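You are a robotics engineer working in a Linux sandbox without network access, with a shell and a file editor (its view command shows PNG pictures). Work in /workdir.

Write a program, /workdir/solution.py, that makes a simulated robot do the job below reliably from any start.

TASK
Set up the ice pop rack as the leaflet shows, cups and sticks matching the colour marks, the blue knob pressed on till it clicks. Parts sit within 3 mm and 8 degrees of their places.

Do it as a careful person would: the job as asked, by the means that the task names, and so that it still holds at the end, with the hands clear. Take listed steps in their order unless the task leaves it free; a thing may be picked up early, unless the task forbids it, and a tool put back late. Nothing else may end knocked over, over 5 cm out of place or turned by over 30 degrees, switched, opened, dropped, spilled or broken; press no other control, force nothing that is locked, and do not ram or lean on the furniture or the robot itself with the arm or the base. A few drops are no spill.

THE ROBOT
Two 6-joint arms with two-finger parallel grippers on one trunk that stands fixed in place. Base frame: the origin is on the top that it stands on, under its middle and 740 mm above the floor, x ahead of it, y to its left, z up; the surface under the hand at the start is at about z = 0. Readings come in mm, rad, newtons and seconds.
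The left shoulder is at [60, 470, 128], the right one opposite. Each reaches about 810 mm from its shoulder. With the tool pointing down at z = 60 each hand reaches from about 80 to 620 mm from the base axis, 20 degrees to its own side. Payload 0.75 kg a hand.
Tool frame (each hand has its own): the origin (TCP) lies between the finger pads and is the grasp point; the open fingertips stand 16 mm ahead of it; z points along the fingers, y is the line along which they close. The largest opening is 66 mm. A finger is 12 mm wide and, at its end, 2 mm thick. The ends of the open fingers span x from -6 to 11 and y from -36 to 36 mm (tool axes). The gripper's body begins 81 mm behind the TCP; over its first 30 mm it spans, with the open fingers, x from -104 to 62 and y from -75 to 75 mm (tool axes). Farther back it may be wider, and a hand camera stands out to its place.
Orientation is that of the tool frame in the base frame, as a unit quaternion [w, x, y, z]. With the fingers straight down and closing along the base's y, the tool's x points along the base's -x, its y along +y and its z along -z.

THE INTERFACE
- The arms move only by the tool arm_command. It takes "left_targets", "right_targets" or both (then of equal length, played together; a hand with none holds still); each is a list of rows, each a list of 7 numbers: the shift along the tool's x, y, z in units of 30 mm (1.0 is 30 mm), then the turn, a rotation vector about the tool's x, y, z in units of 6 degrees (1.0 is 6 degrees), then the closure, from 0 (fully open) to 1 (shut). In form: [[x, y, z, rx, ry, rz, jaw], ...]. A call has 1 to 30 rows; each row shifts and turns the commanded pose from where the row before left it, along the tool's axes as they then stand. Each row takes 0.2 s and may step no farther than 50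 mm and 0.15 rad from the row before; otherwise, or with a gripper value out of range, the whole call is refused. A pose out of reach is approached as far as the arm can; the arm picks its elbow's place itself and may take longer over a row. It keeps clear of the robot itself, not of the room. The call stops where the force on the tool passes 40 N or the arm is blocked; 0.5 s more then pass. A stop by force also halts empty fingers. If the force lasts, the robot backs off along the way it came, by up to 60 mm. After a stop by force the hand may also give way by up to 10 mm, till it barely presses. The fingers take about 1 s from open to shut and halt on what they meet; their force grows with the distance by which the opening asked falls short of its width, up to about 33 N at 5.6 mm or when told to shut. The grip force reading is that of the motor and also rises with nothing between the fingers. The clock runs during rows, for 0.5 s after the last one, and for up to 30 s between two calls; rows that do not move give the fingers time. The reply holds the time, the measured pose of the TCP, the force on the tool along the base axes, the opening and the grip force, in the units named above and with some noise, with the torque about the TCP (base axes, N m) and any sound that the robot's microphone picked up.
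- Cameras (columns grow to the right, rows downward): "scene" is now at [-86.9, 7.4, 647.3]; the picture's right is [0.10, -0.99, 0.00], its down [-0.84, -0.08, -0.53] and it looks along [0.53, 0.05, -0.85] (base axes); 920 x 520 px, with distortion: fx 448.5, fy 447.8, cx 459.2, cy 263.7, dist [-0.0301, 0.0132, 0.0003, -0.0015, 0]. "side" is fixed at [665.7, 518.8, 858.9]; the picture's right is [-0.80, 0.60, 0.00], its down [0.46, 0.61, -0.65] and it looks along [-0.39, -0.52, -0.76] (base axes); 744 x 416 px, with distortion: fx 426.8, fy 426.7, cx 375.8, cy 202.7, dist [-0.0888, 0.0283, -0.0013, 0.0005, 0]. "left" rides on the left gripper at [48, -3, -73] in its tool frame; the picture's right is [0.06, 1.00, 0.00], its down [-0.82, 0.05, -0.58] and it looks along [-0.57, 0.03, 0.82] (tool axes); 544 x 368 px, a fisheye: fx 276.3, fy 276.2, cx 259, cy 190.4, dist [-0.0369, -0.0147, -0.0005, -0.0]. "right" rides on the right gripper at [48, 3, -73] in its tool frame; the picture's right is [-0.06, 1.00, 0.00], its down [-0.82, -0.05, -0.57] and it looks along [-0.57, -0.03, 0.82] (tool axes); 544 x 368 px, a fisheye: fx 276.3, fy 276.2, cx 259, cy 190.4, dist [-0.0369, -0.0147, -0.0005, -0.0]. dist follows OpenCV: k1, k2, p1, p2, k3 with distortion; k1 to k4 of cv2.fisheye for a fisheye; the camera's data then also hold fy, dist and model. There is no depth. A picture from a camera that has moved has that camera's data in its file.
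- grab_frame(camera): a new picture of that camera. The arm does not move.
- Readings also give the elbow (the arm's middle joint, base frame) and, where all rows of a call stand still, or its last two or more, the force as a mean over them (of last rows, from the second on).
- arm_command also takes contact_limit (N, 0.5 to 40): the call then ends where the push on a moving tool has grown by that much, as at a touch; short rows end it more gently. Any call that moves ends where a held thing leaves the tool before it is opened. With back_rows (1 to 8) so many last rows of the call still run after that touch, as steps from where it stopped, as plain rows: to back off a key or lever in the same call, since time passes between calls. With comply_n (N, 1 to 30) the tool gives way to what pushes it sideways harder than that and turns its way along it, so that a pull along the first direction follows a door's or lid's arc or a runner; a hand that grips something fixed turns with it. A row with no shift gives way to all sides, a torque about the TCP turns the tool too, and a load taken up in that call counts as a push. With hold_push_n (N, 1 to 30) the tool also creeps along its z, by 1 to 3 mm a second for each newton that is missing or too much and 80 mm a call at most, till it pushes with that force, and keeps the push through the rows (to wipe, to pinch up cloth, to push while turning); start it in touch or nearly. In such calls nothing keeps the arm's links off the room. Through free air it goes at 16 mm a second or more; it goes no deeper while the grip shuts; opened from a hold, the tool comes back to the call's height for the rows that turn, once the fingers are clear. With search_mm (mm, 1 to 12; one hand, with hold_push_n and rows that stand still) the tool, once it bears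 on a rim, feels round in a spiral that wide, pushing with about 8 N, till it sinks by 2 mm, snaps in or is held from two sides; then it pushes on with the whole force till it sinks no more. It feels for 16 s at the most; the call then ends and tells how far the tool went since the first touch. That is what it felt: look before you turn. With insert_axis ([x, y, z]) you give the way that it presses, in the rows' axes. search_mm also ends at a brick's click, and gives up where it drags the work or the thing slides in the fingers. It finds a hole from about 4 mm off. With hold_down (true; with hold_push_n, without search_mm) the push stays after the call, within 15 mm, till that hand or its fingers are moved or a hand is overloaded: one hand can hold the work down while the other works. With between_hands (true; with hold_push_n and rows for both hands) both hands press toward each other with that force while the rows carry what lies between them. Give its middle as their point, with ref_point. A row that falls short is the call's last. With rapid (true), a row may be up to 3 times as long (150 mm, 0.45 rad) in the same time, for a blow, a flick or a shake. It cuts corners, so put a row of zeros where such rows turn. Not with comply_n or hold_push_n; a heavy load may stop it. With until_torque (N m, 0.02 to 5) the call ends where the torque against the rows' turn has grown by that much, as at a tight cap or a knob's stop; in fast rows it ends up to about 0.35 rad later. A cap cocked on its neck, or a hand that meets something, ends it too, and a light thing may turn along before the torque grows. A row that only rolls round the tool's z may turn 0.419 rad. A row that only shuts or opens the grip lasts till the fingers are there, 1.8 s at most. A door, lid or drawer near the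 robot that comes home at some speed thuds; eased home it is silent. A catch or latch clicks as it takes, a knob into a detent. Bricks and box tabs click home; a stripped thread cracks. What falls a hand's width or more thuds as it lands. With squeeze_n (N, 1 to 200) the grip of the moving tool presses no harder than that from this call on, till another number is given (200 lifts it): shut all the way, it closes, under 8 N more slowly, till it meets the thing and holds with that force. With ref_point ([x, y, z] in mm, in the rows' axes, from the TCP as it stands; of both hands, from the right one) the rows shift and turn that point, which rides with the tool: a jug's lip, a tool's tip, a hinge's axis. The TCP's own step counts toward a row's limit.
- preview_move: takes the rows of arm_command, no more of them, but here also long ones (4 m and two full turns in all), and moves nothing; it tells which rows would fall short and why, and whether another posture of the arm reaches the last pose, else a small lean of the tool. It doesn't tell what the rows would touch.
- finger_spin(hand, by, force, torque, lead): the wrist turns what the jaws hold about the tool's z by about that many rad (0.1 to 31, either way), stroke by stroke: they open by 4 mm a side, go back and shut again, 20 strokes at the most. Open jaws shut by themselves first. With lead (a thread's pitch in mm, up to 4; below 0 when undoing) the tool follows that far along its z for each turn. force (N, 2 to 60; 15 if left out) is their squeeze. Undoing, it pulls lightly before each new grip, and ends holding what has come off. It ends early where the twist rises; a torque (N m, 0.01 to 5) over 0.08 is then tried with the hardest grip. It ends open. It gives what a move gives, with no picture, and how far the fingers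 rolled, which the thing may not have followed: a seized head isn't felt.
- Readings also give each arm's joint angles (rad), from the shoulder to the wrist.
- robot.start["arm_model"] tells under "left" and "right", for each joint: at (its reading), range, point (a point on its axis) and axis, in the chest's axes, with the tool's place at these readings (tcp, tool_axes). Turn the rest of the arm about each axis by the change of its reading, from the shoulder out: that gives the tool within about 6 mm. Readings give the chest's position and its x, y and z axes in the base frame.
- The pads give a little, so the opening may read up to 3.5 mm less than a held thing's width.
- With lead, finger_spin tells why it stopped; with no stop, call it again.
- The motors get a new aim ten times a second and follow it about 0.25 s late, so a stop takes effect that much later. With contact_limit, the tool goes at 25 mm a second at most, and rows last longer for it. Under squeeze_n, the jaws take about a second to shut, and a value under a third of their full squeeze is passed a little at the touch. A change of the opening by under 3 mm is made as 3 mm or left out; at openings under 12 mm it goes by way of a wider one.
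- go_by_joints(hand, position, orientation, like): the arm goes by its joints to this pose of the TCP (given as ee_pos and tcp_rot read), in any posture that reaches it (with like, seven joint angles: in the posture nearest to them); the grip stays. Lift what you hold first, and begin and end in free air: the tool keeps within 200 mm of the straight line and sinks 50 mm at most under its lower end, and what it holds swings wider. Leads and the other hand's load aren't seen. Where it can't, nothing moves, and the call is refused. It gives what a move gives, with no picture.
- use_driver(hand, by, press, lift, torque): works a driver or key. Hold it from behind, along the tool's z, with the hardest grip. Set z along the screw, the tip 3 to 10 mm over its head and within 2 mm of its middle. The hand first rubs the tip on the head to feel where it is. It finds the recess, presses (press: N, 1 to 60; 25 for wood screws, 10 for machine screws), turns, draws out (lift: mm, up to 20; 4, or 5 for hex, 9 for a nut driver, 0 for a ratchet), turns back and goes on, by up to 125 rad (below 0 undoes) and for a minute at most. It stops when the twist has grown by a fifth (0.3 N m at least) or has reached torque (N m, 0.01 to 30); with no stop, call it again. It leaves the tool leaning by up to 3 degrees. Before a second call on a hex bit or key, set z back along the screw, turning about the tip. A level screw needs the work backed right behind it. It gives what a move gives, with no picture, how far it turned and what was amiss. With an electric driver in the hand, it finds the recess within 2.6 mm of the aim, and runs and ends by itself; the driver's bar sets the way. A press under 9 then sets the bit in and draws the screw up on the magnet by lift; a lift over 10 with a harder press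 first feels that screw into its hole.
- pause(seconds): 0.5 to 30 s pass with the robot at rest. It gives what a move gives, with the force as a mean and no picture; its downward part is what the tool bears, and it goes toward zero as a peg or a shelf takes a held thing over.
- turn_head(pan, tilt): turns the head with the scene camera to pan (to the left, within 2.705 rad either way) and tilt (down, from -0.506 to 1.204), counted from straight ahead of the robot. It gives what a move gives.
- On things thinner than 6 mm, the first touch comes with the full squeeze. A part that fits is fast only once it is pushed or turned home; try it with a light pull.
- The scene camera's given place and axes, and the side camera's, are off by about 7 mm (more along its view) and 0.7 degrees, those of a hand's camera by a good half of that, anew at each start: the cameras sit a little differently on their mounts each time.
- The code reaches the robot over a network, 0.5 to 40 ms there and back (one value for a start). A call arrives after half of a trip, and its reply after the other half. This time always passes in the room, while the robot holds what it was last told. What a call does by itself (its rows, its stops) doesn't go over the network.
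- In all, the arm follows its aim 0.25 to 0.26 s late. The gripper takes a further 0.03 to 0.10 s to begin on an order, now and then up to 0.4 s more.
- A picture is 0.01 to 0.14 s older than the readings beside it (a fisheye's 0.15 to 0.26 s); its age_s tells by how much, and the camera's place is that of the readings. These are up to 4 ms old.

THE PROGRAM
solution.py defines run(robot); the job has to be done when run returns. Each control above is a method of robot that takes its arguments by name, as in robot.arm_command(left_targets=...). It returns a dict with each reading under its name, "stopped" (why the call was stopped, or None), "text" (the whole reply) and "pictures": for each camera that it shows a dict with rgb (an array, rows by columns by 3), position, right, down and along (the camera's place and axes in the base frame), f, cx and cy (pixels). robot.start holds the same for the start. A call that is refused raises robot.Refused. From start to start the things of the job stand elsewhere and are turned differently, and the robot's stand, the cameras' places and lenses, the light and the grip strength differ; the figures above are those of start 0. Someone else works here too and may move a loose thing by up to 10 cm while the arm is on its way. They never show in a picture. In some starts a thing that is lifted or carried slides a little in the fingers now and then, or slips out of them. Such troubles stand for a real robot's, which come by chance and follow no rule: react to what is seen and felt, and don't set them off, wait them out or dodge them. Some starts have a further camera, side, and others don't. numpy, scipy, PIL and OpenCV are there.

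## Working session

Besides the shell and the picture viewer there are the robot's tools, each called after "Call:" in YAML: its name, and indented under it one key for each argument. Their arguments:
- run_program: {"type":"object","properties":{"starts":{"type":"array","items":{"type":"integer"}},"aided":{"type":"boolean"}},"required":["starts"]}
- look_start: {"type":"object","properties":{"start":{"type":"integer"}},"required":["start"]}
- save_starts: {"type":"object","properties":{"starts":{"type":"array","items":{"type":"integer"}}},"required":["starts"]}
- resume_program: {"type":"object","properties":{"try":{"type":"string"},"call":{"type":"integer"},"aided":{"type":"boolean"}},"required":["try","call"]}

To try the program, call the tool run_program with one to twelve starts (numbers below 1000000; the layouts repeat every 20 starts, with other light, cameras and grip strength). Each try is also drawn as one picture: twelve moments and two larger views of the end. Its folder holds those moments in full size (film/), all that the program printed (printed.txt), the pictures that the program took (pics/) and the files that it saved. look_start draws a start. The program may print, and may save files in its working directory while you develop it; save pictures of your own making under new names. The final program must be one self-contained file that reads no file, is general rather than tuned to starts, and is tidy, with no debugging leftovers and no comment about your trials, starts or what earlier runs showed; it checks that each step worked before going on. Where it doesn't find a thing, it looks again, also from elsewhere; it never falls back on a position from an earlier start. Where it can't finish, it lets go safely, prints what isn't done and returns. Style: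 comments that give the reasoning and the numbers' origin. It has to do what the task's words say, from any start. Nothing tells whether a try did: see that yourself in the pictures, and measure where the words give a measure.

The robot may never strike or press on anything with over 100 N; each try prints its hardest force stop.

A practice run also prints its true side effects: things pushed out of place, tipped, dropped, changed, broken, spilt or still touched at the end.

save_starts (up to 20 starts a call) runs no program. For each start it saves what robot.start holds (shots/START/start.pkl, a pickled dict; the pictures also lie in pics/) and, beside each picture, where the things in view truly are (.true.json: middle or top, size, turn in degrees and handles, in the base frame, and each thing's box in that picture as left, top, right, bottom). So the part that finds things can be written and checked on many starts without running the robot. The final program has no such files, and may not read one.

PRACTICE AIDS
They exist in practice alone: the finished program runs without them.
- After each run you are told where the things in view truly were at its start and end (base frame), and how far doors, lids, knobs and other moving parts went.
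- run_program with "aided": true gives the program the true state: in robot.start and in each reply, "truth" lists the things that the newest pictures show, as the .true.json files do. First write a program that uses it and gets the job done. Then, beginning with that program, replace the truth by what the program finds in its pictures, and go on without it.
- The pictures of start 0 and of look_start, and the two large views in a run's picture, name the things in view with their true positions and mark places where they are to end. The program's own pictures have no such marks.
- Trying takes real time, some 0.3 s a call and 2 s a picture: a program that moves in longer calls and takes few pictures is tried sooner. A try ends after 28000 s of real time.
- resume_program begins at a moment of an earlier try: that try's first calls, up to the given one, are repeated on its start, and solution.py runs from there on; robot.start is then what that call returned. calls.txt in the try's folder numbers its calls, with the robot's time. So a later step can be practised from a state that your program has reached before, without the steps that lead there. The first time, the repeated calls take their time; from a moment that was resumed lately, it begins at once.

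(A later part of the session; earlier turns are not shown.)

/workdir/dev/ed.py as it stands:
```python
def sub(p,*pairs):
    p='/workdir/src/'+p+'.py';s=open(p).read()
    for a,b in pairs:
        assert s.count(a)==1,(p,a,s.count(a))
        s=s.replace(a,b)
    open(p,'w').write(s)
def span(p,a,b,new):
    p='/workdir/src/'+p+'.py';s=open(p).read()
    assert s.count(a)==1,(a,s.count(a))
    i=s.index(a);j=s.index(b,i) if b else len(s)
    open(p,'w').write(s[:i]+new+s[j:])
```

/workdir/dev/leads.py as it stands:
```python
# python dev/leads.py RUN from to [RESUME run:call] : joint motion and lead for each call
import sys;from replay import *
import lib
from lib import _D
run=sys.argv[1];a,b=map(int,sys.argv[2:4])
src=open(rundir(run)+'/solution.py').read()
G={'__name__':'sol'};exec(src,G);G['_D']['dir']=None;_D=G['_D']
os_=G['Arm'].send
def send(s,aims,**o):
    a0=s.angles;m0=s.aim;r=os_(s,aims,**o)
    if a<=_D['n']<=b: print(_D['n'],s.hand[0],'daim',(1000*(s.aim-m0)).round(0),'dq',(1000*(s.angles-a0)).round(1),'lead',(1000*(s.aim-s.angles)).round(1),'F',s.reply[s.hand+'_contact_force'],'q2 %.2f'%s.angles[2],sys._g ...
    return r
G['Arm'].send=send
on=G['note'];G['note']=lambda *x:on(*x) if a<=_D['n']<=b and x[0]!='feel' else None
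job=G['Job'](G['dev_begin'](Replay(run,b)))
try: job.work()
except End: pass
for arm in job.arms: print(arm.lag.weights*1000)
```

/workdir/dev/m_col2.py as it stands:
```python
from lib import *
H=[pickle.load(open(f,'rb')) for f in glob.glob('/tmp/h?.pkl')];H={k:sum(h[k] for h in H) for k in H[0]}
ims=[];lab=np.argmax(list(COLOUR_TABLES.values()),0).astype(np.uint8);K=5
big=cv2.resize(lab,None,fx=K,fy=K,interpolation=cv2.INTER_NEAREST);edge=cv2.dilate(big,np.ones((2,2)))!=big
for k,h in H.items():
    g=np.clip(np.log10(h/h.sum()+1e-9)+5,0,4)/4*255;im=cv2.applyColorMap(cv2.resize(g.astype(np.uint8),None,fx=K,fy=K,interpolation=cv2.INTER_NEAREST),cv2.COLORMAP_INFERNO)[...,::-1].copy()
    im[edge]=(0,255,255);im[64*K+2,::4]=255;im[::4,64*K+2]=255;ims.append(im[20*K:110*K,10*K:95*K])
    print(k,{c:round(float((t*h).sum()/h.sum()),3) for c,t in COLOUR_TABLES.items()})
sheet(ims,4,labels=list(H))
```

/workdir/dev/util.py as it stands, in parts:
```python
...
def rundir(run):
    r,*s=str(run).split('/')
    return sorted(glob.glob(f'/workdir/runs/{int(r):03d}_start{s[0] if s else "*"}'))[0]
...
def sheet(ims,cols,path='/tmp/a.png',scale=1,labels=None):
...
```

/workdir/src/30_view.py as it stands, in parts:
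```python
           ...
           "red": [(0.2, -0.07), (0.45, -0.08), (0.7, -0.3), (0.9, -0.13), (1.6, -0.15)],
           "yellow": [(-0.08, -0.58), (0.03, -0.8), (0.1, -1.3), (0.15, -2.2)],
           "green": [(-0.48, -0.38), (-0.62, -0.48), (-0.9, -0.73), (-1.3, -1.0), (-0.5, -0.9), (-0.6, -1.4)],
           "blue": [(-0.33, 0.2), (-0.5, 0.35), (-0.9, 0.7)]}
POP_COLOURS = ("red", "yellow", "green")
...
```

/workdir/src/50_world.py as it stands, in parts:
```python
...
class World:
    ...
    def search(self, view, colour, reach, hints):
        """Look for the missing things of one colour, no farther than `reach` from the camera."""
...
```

```bash
cd /workdir/dev; python - <<'E'
from ed import *
sub('30_view',('(-0.08, -0.58)','(-0.12, -0.66)'),('(-0.33, 0.2)','(-0.38, 0.26)'))
E
python m_col2.py; cd ..; for d in runs/013_*; do echo "== $d: $(grep -c ===== $d/printed.txt) steps"; egrep "held back|CHECK FAILED|SLIPPED|no way|hunt|stop |REFUSED|hover lost|set down" $d/printed.txt | cut -c1-130 | head -14;  egrep "press|SOUND" $d/printed.txt | cut -c1-90 | tail -2; done
```

```text
table {'table': 0.976, 'pale': 0.016, 'wood': 0.0, 'red': 0.0, 'yellow': 0.0, 'green': 0.004, 'blue': 0.005}
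guide {'table': 0.066, 'pale': 0.913, 'wood': 0.007, 'red': 0.003, 'yellow': 0.001, 'green': 0.001, 'blue': 0.009}
rack {'table': 0.06, 'pale': 0.876, 'wood': 0.029, 'red': 0.014, 'yellow': 0.007, 'green': 0.01, 'blue': 0.004}
wood {'table': 0.013, 'pale': 0.039, 'wood': 0.905, 'red': 0.004, 'yellow': 0.036, 'green': 0.003, 'blue': 0.0}
red {'table': 0.002, 'pale': 0.005, 'wood': 0.005, 'red': 0.989, 'yellow': 0.0, 'green': 0.0, 'blue': 0.0}
yellow {'table': 0.001, 'pale': 0.001, 'wood': 0.014, 'red': 0.0, 'yellow': 0.982, 'green': 0.002, 'blue': 0.0}
green {'table': 0.008, 'pale': 0.002, 'wood': 0.003, 'red': 0.0, 'yellow': 0.009, 'green': 0.977, 'blue': 0.0}
blue {'table': 0.004, 'pale': 0.007, 'wood': 0.0, 'red': 0.0, 'yellow': 0.0, 'green': 0.0, 'blue': 0.989}
== runs/013_start0: 15 steps
[192 311s] set down 0.36
[308 458s] held back [-0.35 -2.16 56.02] [12.2, 21.9, 7.9]
[459 627s] held back [-0.26  0.31 57.06] [5.5, 4.9, 17.3]
[470 637s] held back [-0.88 -2.06 56.51] [3.3, 2.4, 23.0]
[272 416s] SOUND ['heard: snap']
[272 416s] press 24 [321.84 -47.45 123.71] [-1.1, 0.3, 25.0] [-0.37, -0.17, -0.04] [-1.9  
== runs/013_start13: 16 steps
[99 185s] set down -0.04
[147 254s] set down 3.26
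[366 524s] held back [ 0.   -0.62 55.96] [2.8, 0.4, 15.7]
[500 677s] held back [-2.25 -0.12 56.71] [3.9, 1.4, 17.5]
[297 442s] SOUND ['heard: snap']
[297 442s] press 20 [ 386.2  -147.44  129.76] [11.0, 9.3, 28.8] [-0.26, 0.28, 0.07] [ 7.65
== runs/013_start16: 20 steps
[303 429s] held back [-0.15  0.23 56.47] [17.0, 21.6, 12.0]
[315 440s] held back [-0.84  0.9  56.03] [14.4, 19.8, 13.7]
[342 473s] hover lost ['the red stick']
[346 484s] hover lost ['the red stick']
[350 496s] hover lost ['the red stick']
[354 508s] hover lost ['the red stick']
[358 520s] hover lost ['the red stick']
[362 532s] hover lost ['the red stick']
[366 543s] hover lost ['the red stick']
[370 554s] hover lost ['the red stick']
[374 566s] hover lost ['the red stick']
[378 578s] hover lost ['the red stick']
[382 589s] hover lost ['the red stick']
[268 385s] SOUND ['heard: snap']
[268 385s] press 28 [385.63  48.27 129.77] [-0.5, 1.5, 33.8] [-0.21, -0.08, 0.0] [-3.42 65
== runs/013_start3: 18 steps
[63 143s] set down -1.90
[199 353s] hover lost ['the red cup']
[207 387s] hover lost ['the red cup']
[215 420s] hover lost ['the red cup']
[223 452s] hover lost ['the red cup']
[231 482s] hover lost ['the red cup']
[239 517s] hover lost ['the red cup']
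== runs/013_start4: 16 steps
[166 266s] set down 1.56
[217 337s] set down 1.88
[367 532s] held back [ 0.05 -2.53 56.27] [14.1, 25.5, 9.7]
[303 456s] SOUND ['heard: snap']
[303 456s] press 16 [329.61   1.3  128.4 ] [-3.4, -0.6, 20.0] [0.14, -0.18, -0.05] [ -0.92
== runs/013_start5: 18 steps
[68 145s] set down -0.62
[121 217s] set down -0.83
[202 335s] set down -0.25
[309 494s] held back [ 0.31 -1.22 11.64] [5.8, 6.7, 14.9]
[349 539s] held back [-3.58  0.59 55.9 ] [14.9, 21.7, 8.7]
[327 509s] SOUND ['heard: snap']
[327 509s] press 32 [372.81 -48.86 127.91] [8.3, 10.1, 23.8] [-0.15, 0.22, -0.04] [ 2.56 3
== runs/013_start6: 16 steps
[37 101s] set down 0.39
[95 172s] held back [-0.77  0.67 57.72] [-1.1, 2.9, 14.3]
[103 179s] held back [-1.75  3.56 62.27] [8.6, -9.4, 16.9]
[242 358s] set down 0.37
[406 561s] held back [-1.66 -3.19 55.92] [16.3, 19.0, 10.1]
[418 572s] held back [-2.79 -1.73 55.48] [14.6, 19.4, 9.6]
[426 578s] held back [-1.7  -5.25 56.54] [16.1, 19.9, 10.9]
[441 591s] held back [ 4.09 -3.49 56.05] [15.9, 18.4, 10.8]
[457 604s] held back [-5.79 -3.55 55.96] [14.6, 20.0, 10.9]
[511 661s] held back [-1.06 -2.45 56.95] [7.6, 7.4, 14.6]
[329 472s] SOUND ['heard: snap']
[329 472s] press 20 [385.42 -48.62 129.05] [-8.6, -10.6, 18.1] [0.25, -0.21, -0.02] [-3.08
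== runs/013_start7: 14 steps
[313 441s] held back [-1.49 -2.57 57.14] [10.5, 14.2, 11.3]
[243 362s] SOUND ['heard: snap']
[243 362s] press 24 [ 327.48 -102.29  129.5 ] [-2.0, -3.6, 26.0] [-0.37, 0.22, 0.02] [ 5. 
```

```bash
cd /workdir/dev; python leads.py 13/6 386 420 2>&1 | cut -c1-200 | grep -v holder
```

```text
[386 542s] grip [-0.58 -0.19 -0.25  0.45  0.19 -0.18] 0.49 0.49
387 r daim [ -3.  41. -37.   6.  28.  11.] dq [ -0.4   5.3 -29.9   0.6  25.5   9.8] lead [ -5.3 -14.   -4.4   7.7  -7.3  -3.3] F [-6.6, -7.5, -2.0] q2 0.79 follow glide
388 r daim [  0.   4.   0.   0.   0. -13.] dq [  0.2  -1.5  13.   -0.3 -12.1 -12.7] lead [ -5.4  -8.4 -17.4   8.    4.8  -3.9] F [7.6, 9.6, 7.4] q2 0.80 follow trim
389 r daim [  0. -43.   0.   0.   0.  16.] dq [ 0.2 -7.1 -1.2  2.2  1.1  7. ] lead [ -5.5 -44.7 -16.3   5.8   3.7   4.7] F [4.8, 7.9, -3.5] q2 0.80 follow trim
390 r daim [-2. 41.  0.  0.  0.  3.] dq [-2.9 -0.2  6.7  4.  -5.2  4.3] lead [ -4.4  -3.8 -22.9   1.8   8.9   3. ] F [5.1, 6.4, 6.4] q2 0.81 follow trim
391 r daim [-2.  0.  0.  0.  0.  0.] dq [-3.3 -0.2  1.3  2.6 -0.9 -0.7] lead [ -2.6  -3.1 -24.3  -0.8   9.8   3.7] F [4.0, 5.0, 4.3] q2 0.81 follow trim
[392 548s] grip [ 0.12  0.03 -0.27 -0.08 -0.69 -0.21] 0.47 0.48
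[392 548s] error [-0.24 -0.55 -1.56 -1.07 -0.2   0.29]
393 r daim [  0.   0.  32.   0.   0. -15.] dq [-0.4  1.1 16.6  1.5  1.8 -9.5] lead [-2.2 -4.2 -9.3 -2.3  8.  -1.3] F [2.0, 3.7, 4.6] q2 0.83 follow trim
394 r daim [  0.   0. -17.   0.   0.   0.] dq [ 0.6  1.2 -3.5 -4.   4.8  0.2] lead [ -2.8  -5.4 -23.2   1.7   3.2  -1.5] F [-11.0, -14.1, -6.6] q2 0.82 follow trim
395 r daim [  0.   5. -16.   0.   0.  18.] dq [ 0.5 -1.2 -7.9 -1.5 -3.3 17. ] lead [ -3.3   0.7 -31.3   3.2   6.5  -0.7] F [-16.0, -20.2, -8.5] q2 0.82 follow trim
396 r daim [ 0.  1. -3.  0.  0.  0.] dq [ 0.1  2.9 -8.1 -0.4  3.1  1.1] lead [ -3.4  -1.3 -26.6   3.6   3.4  -1.8] F [-9.8, -12.3, -5.1] q2 0.81 follow trim
[397 552s] grip [-0.08  0.    0.23 -0.17  0.95 -0.21] 0.53 0.54
[397 552s] error [ 0.08  1.52  0.66  0.43 -0.52  0.41]
398 r daim [ 5.  2. -5.  0.  0. -8.] dq [  0.1   6.9 -12.5   2.5   2.   -6.2] lead [  1.9  -6.2 -19.3   1.2   1.4  -3.7] F [-10.5, -14.0, -4.2] q2 0.79 follow trim
399 r daim [  0. -41.  15.   0.   0.   7.] dq [ 2.5 -2.6  4.5 -0.4 -0.6  2.2] lead [ -0.6 -44.9  -8.4   1.6   1.9   1.3] F [18.3, 22.7, 6.4] q2 0.80 follow trim
400 r daim [-5.  0.  0.  0.  0.  0.] dq [-0.4 -0.4  0.1  0.1  0.4 -0.3] lead [ -5.1 -44.5  -8.5   1.5   1.5   1.6] F [12.7, 20.4, 4.0] q2 0.80 follow trim
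401 r daim [-1.  0.  0.  0.  0. -7.] dq [-1.8 -2.7  3.8 -0.1 -2.9  0.6] lead [ -4.3 -41.8 -12.3   1.6   4.4  -6.4] F [2.6, 3.5, -4.2] q2 0.80 follow trim
[402 557s] grip [ 0.    0.01 -0.02  0.04 -0.15  0.02] 0.49 0.49
[402 557s] error [-0.    0.36 -0.48 -0.02 -0.38  0.23]
403 r daim [  6.  -7.  24.  -1. -31.  -3.] dq [  2.8   0.    7.7  -2.3 -17.1  -7.3] lead [ -0.6 -48.4   3.6   3.4  -9.9  -2.4] F [17.8, 22.1, 7.4] q2 0.81 feel insert
404 r daim [  1.  -3.  19.  -1. -16.  -4.] dq [ -0.2  -4.2  19.7   0.8 -14.7  -5.2] lead [  0.4 -47.3   2.7   1.8 -11.5  -1.5] F [17.7, 23.6, 7.0] q2 0.83 feel insert
405 r daim [  1.  -3.  18.  -1. -16.  -4.] dq [  0.4  -5.7  11.5  -0.3 -14.   -2. ] lead [  0.7 -44.3   9.3   1.4 -13.5  -3.7] F [18.2, 21.7, 8.5] q2 0.84 feel insert
406 r daim [  1.  -2.  16.   0. -15.  -3.] dq [  1.  -16.6  31.3  -0.3 -26.3  -5.3] lead [  0.3 -29.5  -5.5   1.7  -2.   -1.8] F [16.3, 19.0, 10.1] q2 0.87 feel insert
[406 561s] held back [-1.66 -3.19 55.92] [16.3, 19.0, 10.1]
[407 561s] grip [-0.29 -0.09  0.34  0.2  -0.27  0.56] 0.50 0.49
408 r daim [  0.  28. -39.   0.  18.   7.] dq [  2.6   1.1 -22.5  -2.6  14.    8.4] lead [ -2.3  -2.7 -21.8   4.3   1.7  -3.6] F [-15.0, -21.1, -8.8] q2 0.85 follow glide
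409 r daim [ -8.  20. -39.   0.  56.  -6.] dq [ -2.7  17.2 -34.9  -0.3  49.3  -3.3] lead [ -7.4  -0.1 -25.9   4.6   8.   -6.5] F [-10.5, -12.3, -4.6] q2 0.82 follow glide
410 r daim [ -1. -46.  23.   0.   0.   0.] dq [-1.6 -6.2 13.3  1.8  3.6 -3.4] lead [ -7.1 -40.1 -15.8   2.9   4.4  -3.1] F [17.8, 23.5, 7.2] q2 0.83 follow trim
411 r daim [ -1.  45. -20.   0.   0.   0.] dq [ -3.1   7.3 -14.5  -1.7   2.   -3.4] lead [ -5.4  -2.2 -21.7   4.5   2.3   0.3] F [-12.0, -13.7, -4.8] q2 0.81 follow trim
412 r daim [8. 0. 0. 0. 0. 8.] dq [ 3.   2.  -3.2  1.1  0.3  3.1] lead [ -0.8  -4.2 -18.5   3.4   2.    4.7] F [-2.9, -4.8, 0.7] q2 0.81 follow trim
413 r daim [ -7. -39.   9.   0.   0.   0.] dq [-0.8 -0.8  1.2 -0.8 -2.8  4.6] lead [ -6.8 -42.5 -10.6   4.2   4.8   0.1] F [11.7, 14.7, 0.2] q2 0.81 follow trim
[414 568s] grip [-0.13  0.    0.3  -0.11  1.    0.  ] 0.48 0.49
[414 568s] error [-0.49 -0.06 -0.26  0.8   0.06  0.06]
415 r daim [ -1.  -7.  27.   6. -35. -12.] dq [ -2.    0.5   3.3   6.5 -13.6  -7.3] lead [ -5.8 -50.4  13.3   3.6 -16.2  -4.3] F [16.4, 22.4, 6.5] q2 0.82 feel insert
416 r daim [ -1.  -7.  27.   4. -22.  -7.] dq [ -2.5 -12.7  41.8   5.6 -33.9 -10.5] lead [ -4.6 -44.7  -1.8   2.3  -4.2  -0.3] F [16.7, 22.8, 7.1] q2 0.86 feel insert
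417 r daim [ -1.  -6.  25.   4. -21.  -7.] dq [ -0.8  -9.5  18.8   2.5 -16.8  -5.7] lead [ -5.1 -41.6   4.9   4.2  -8.7  -1.1] F [15.1, 21.4, 9.3] q2 0.88 feel insert
418 r daim [ -1.  -4.  20.   2. -17.  -5.] dq [ -0.4  -7.1  14.    2.  -12.9  -1.6] lead [ -5.3 -38.3  11.3   4.3 -12.7  -4.3] F [14.6, 19.4, 9.6] q2 0.89 feel insert
[418 572s] held back [-2.79 -1.73 55.48] [14.6, 19.4, 9.6]
[419 572s] grip [-0.   -0.04 -0.17  0.17 -1.19  0.3 ] 0.52 0.53
420 r daim [  0.  39. -55.  -3.  35.  11.] dq [ -0.5   6.  -23.5   1.3  18.9   4. ] lead [ -4.8  -5.7 -20.2  -0.4   3.8   2.8] F [-16.8, -20.4, -8.4] q2 0.87 follow glide
[[  3.68   0.     4.06   0.  ]
 [  4.92 -29.16   3.29  13.78]
 [ -8.56  -2.2   11.14  -0.03]
 [  0.94 -21.77   1.76   0.1 ]
 [  2.31  -9.2    2.77  -0.26]
 [  4.99   0.     2.3    0.  ]]
[[ -3.59   0.     2.99   0.  ]
 [ 20.18 -39.62   3.71  14.02]
 [ -5.41 -16.32   5.47  -0.82]
 [  1.96 -22.73   2.69   0.4 ]
 [ -2.08   7.54   5.69  -0.94]
 [ -1.18   0.     3.78   0.  ]]
```

```bash
cd /workdir/dev; python - <<'E'
from util import *
fs=[rundir('13/0')+f'/v{n:04d}_aim.jpg' for n in (500,503,507,510)]
sheet([cv2.imread(f)[...,::-1][300:620,420:720] for f in fs],4,scale=1.4)
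E
```

```text
(no output)
```

View /tmp/a.png

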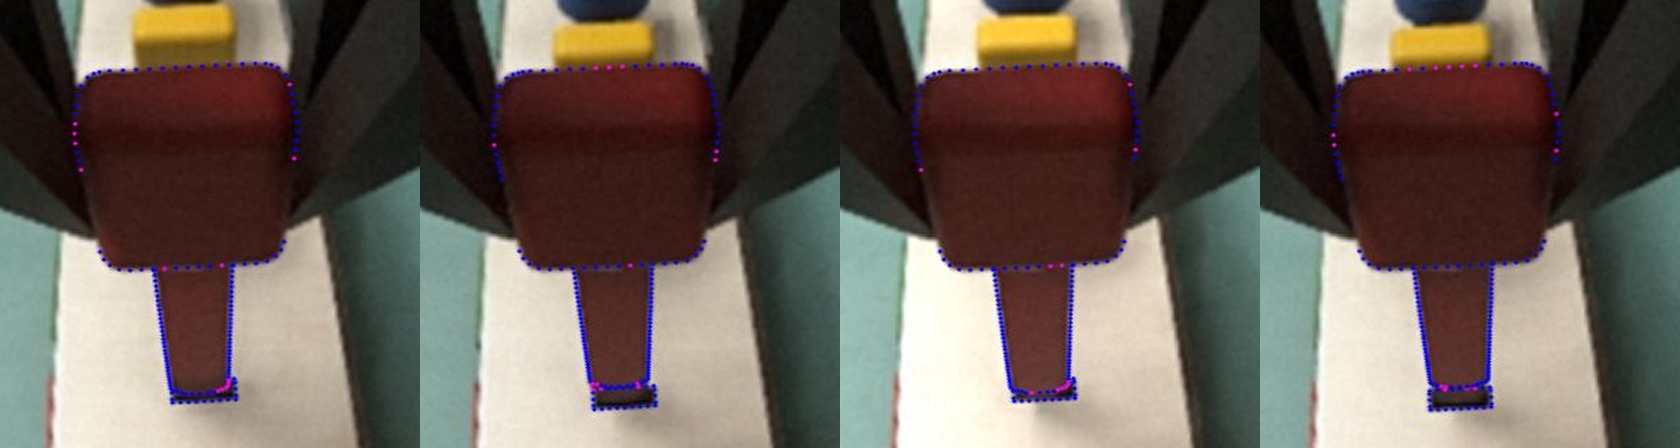

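```bash
cd /workdir; python - <<'E'
import re,glob,numpy as np
for f in sorted(glob.glob('runs/01[0-3]*/printed.txt')):
    out=[];cur=''
    for l in open(f):
        if '=====' in l: cur=' '.join(l.split()[3:6])
        m=re.search(r'\] grip \[(.*?)\] (\S+) (\S+)',l)
        if m:
            x=np.array(m[1].split(),float)
            if np.abs(x[:3]).max()>2.2 or np.abs(x[3:]).max()>3.2: out.append(f'{l.split()[0]} {cur} {x} {m[2]} {m[3]}')
        m=re.search(r'seen off by \[(.*?)\]',l)
        if m and np.abs(np.array(m[1].split(),float)[:2]).max()>12: out.append(l.strip()[:100]+' '+cur)
    print(f,*out[:6],sep='\n   ')
E
```

```text
runs/010_start1/printed.txt
   [42 the knob [107.17 [-0.42  0.19 -0.52  1.02 -7.43  0.12] 0.61 0.67
   [82 the knob [378.34 [ 0.43 -0.24 -1.83  0.58 -6.97  0.01] 0.65 0.70
   [127 the red stick [ 0.82 -0.36 -2.55 -0.4   0.88 -0.67] 0.70 0.69
   [158 the red stick [ 0.68  0.08  2.52  0.01 -0.88 -0.07] 0.70 0.70
   [220 the red stick [ 0.09 -0.44 -2.24 -0.32  1.91 -0.55] 0.62 0.62
   [226 the red stick [-0.02 -0.06  0.01  0.42  8.41  0.9 ] 0.60 0.60
runs/011_start1/printed.txt
   [51 the red cup [ 1.45 -0.04  6.09  0.46  0.42 -0.05] 0.43 0.68
   [164 the yellow cup [ 0.11  0.12  0.24 -0.05  3.56 -0.02] 0.84 0.85
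runs/011_start15/printed.txt
   [415 642s] seen off by [ -0.49 -16.01  -5.1   63.74  11.14 -14.74] the red stick
runs/012_start15/printed.txt
   [13 the knob [ [-0.39 -0.06 -0.23  0.38 -4.15 -0.07] 0.55 0.63
   [187 the yellow stick [-1.19  0.09  0.59 -0.95 -7.82  0.4 ] 0.64 0.67
runs/013_start0/printed.txt
   [154 the green cup [-2.06 -0.2   1.78 -1.05 -6.   -0.45] 0.55 0.55
   [157 the green cup [ 1.78  0.26 -2.01  0.84  5.32  0.31] 0.62 0.62
runs/013_start13/printed.txt
   [194 the green cup [ 0.07  0.02  5.64 -0.06  0.43  0.16] 0.57 0.57
runs/013_start16/printed.txt
   [89 the green cup [ 0.23  0.08  6.63 -0.61 -0.09 -0.31] 0.35 0.70
runs/013_start3/printed.txt
runs/013_start4/printed.txt
   [291 the knob [413.64 [-0.09 -0.02  0.78  0.25 -3.91 -0.06] 0.64 0.72
runs/013_start5/printed.txt
   [167 the yellow cup [ 1.3  -0.02  4.41  0.8   1.    0.43] 0.32 0.58
   [197 the green cup [-0.46  0.08  5.38 -0.69  0.35 -0.22] 0.60 0.60
   [288 461s] seen off by [  1.18 -13.81   1.17  71.59  -0.    -0.  ] the knob [
runs/013_start6/printed.txt
   [87 the yellow cup [-2.83 -0.29  2.32 -0.41 -9.7  -0.42] 0.64 0.64
   [96 the yellow cup [ 2.62  0.63 -3.91  0.59  9.06  0.33] 0.63 0.70
   [315 the knob [ [ 0.17 -0.03 -0.91  0.11 -3.26  0.01] 0.47 0.53
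   [487 633s] seen off by [-17.     1.88  -0.63  -0.14   0.13  -0.43] the green stick
runs/013_start7/printed.txt
```

```bash
cd /workdir; ls; wc -l src/*
```

```text
dev
pics
runs
shots
solution.py
src
start0
    13 src/00_head.py
    78 src/10_geometry.py
   120 src/20_shapes.py
    91 src/25_parts.py
   100 src/27_body.py
   145 src/30_view.py
   181 src/40_fit.py
   267 src/50_world.py
   194 src/60_arm.py
   231 src/70_plan.py
   513 src/80_job.py
  1933 total
```

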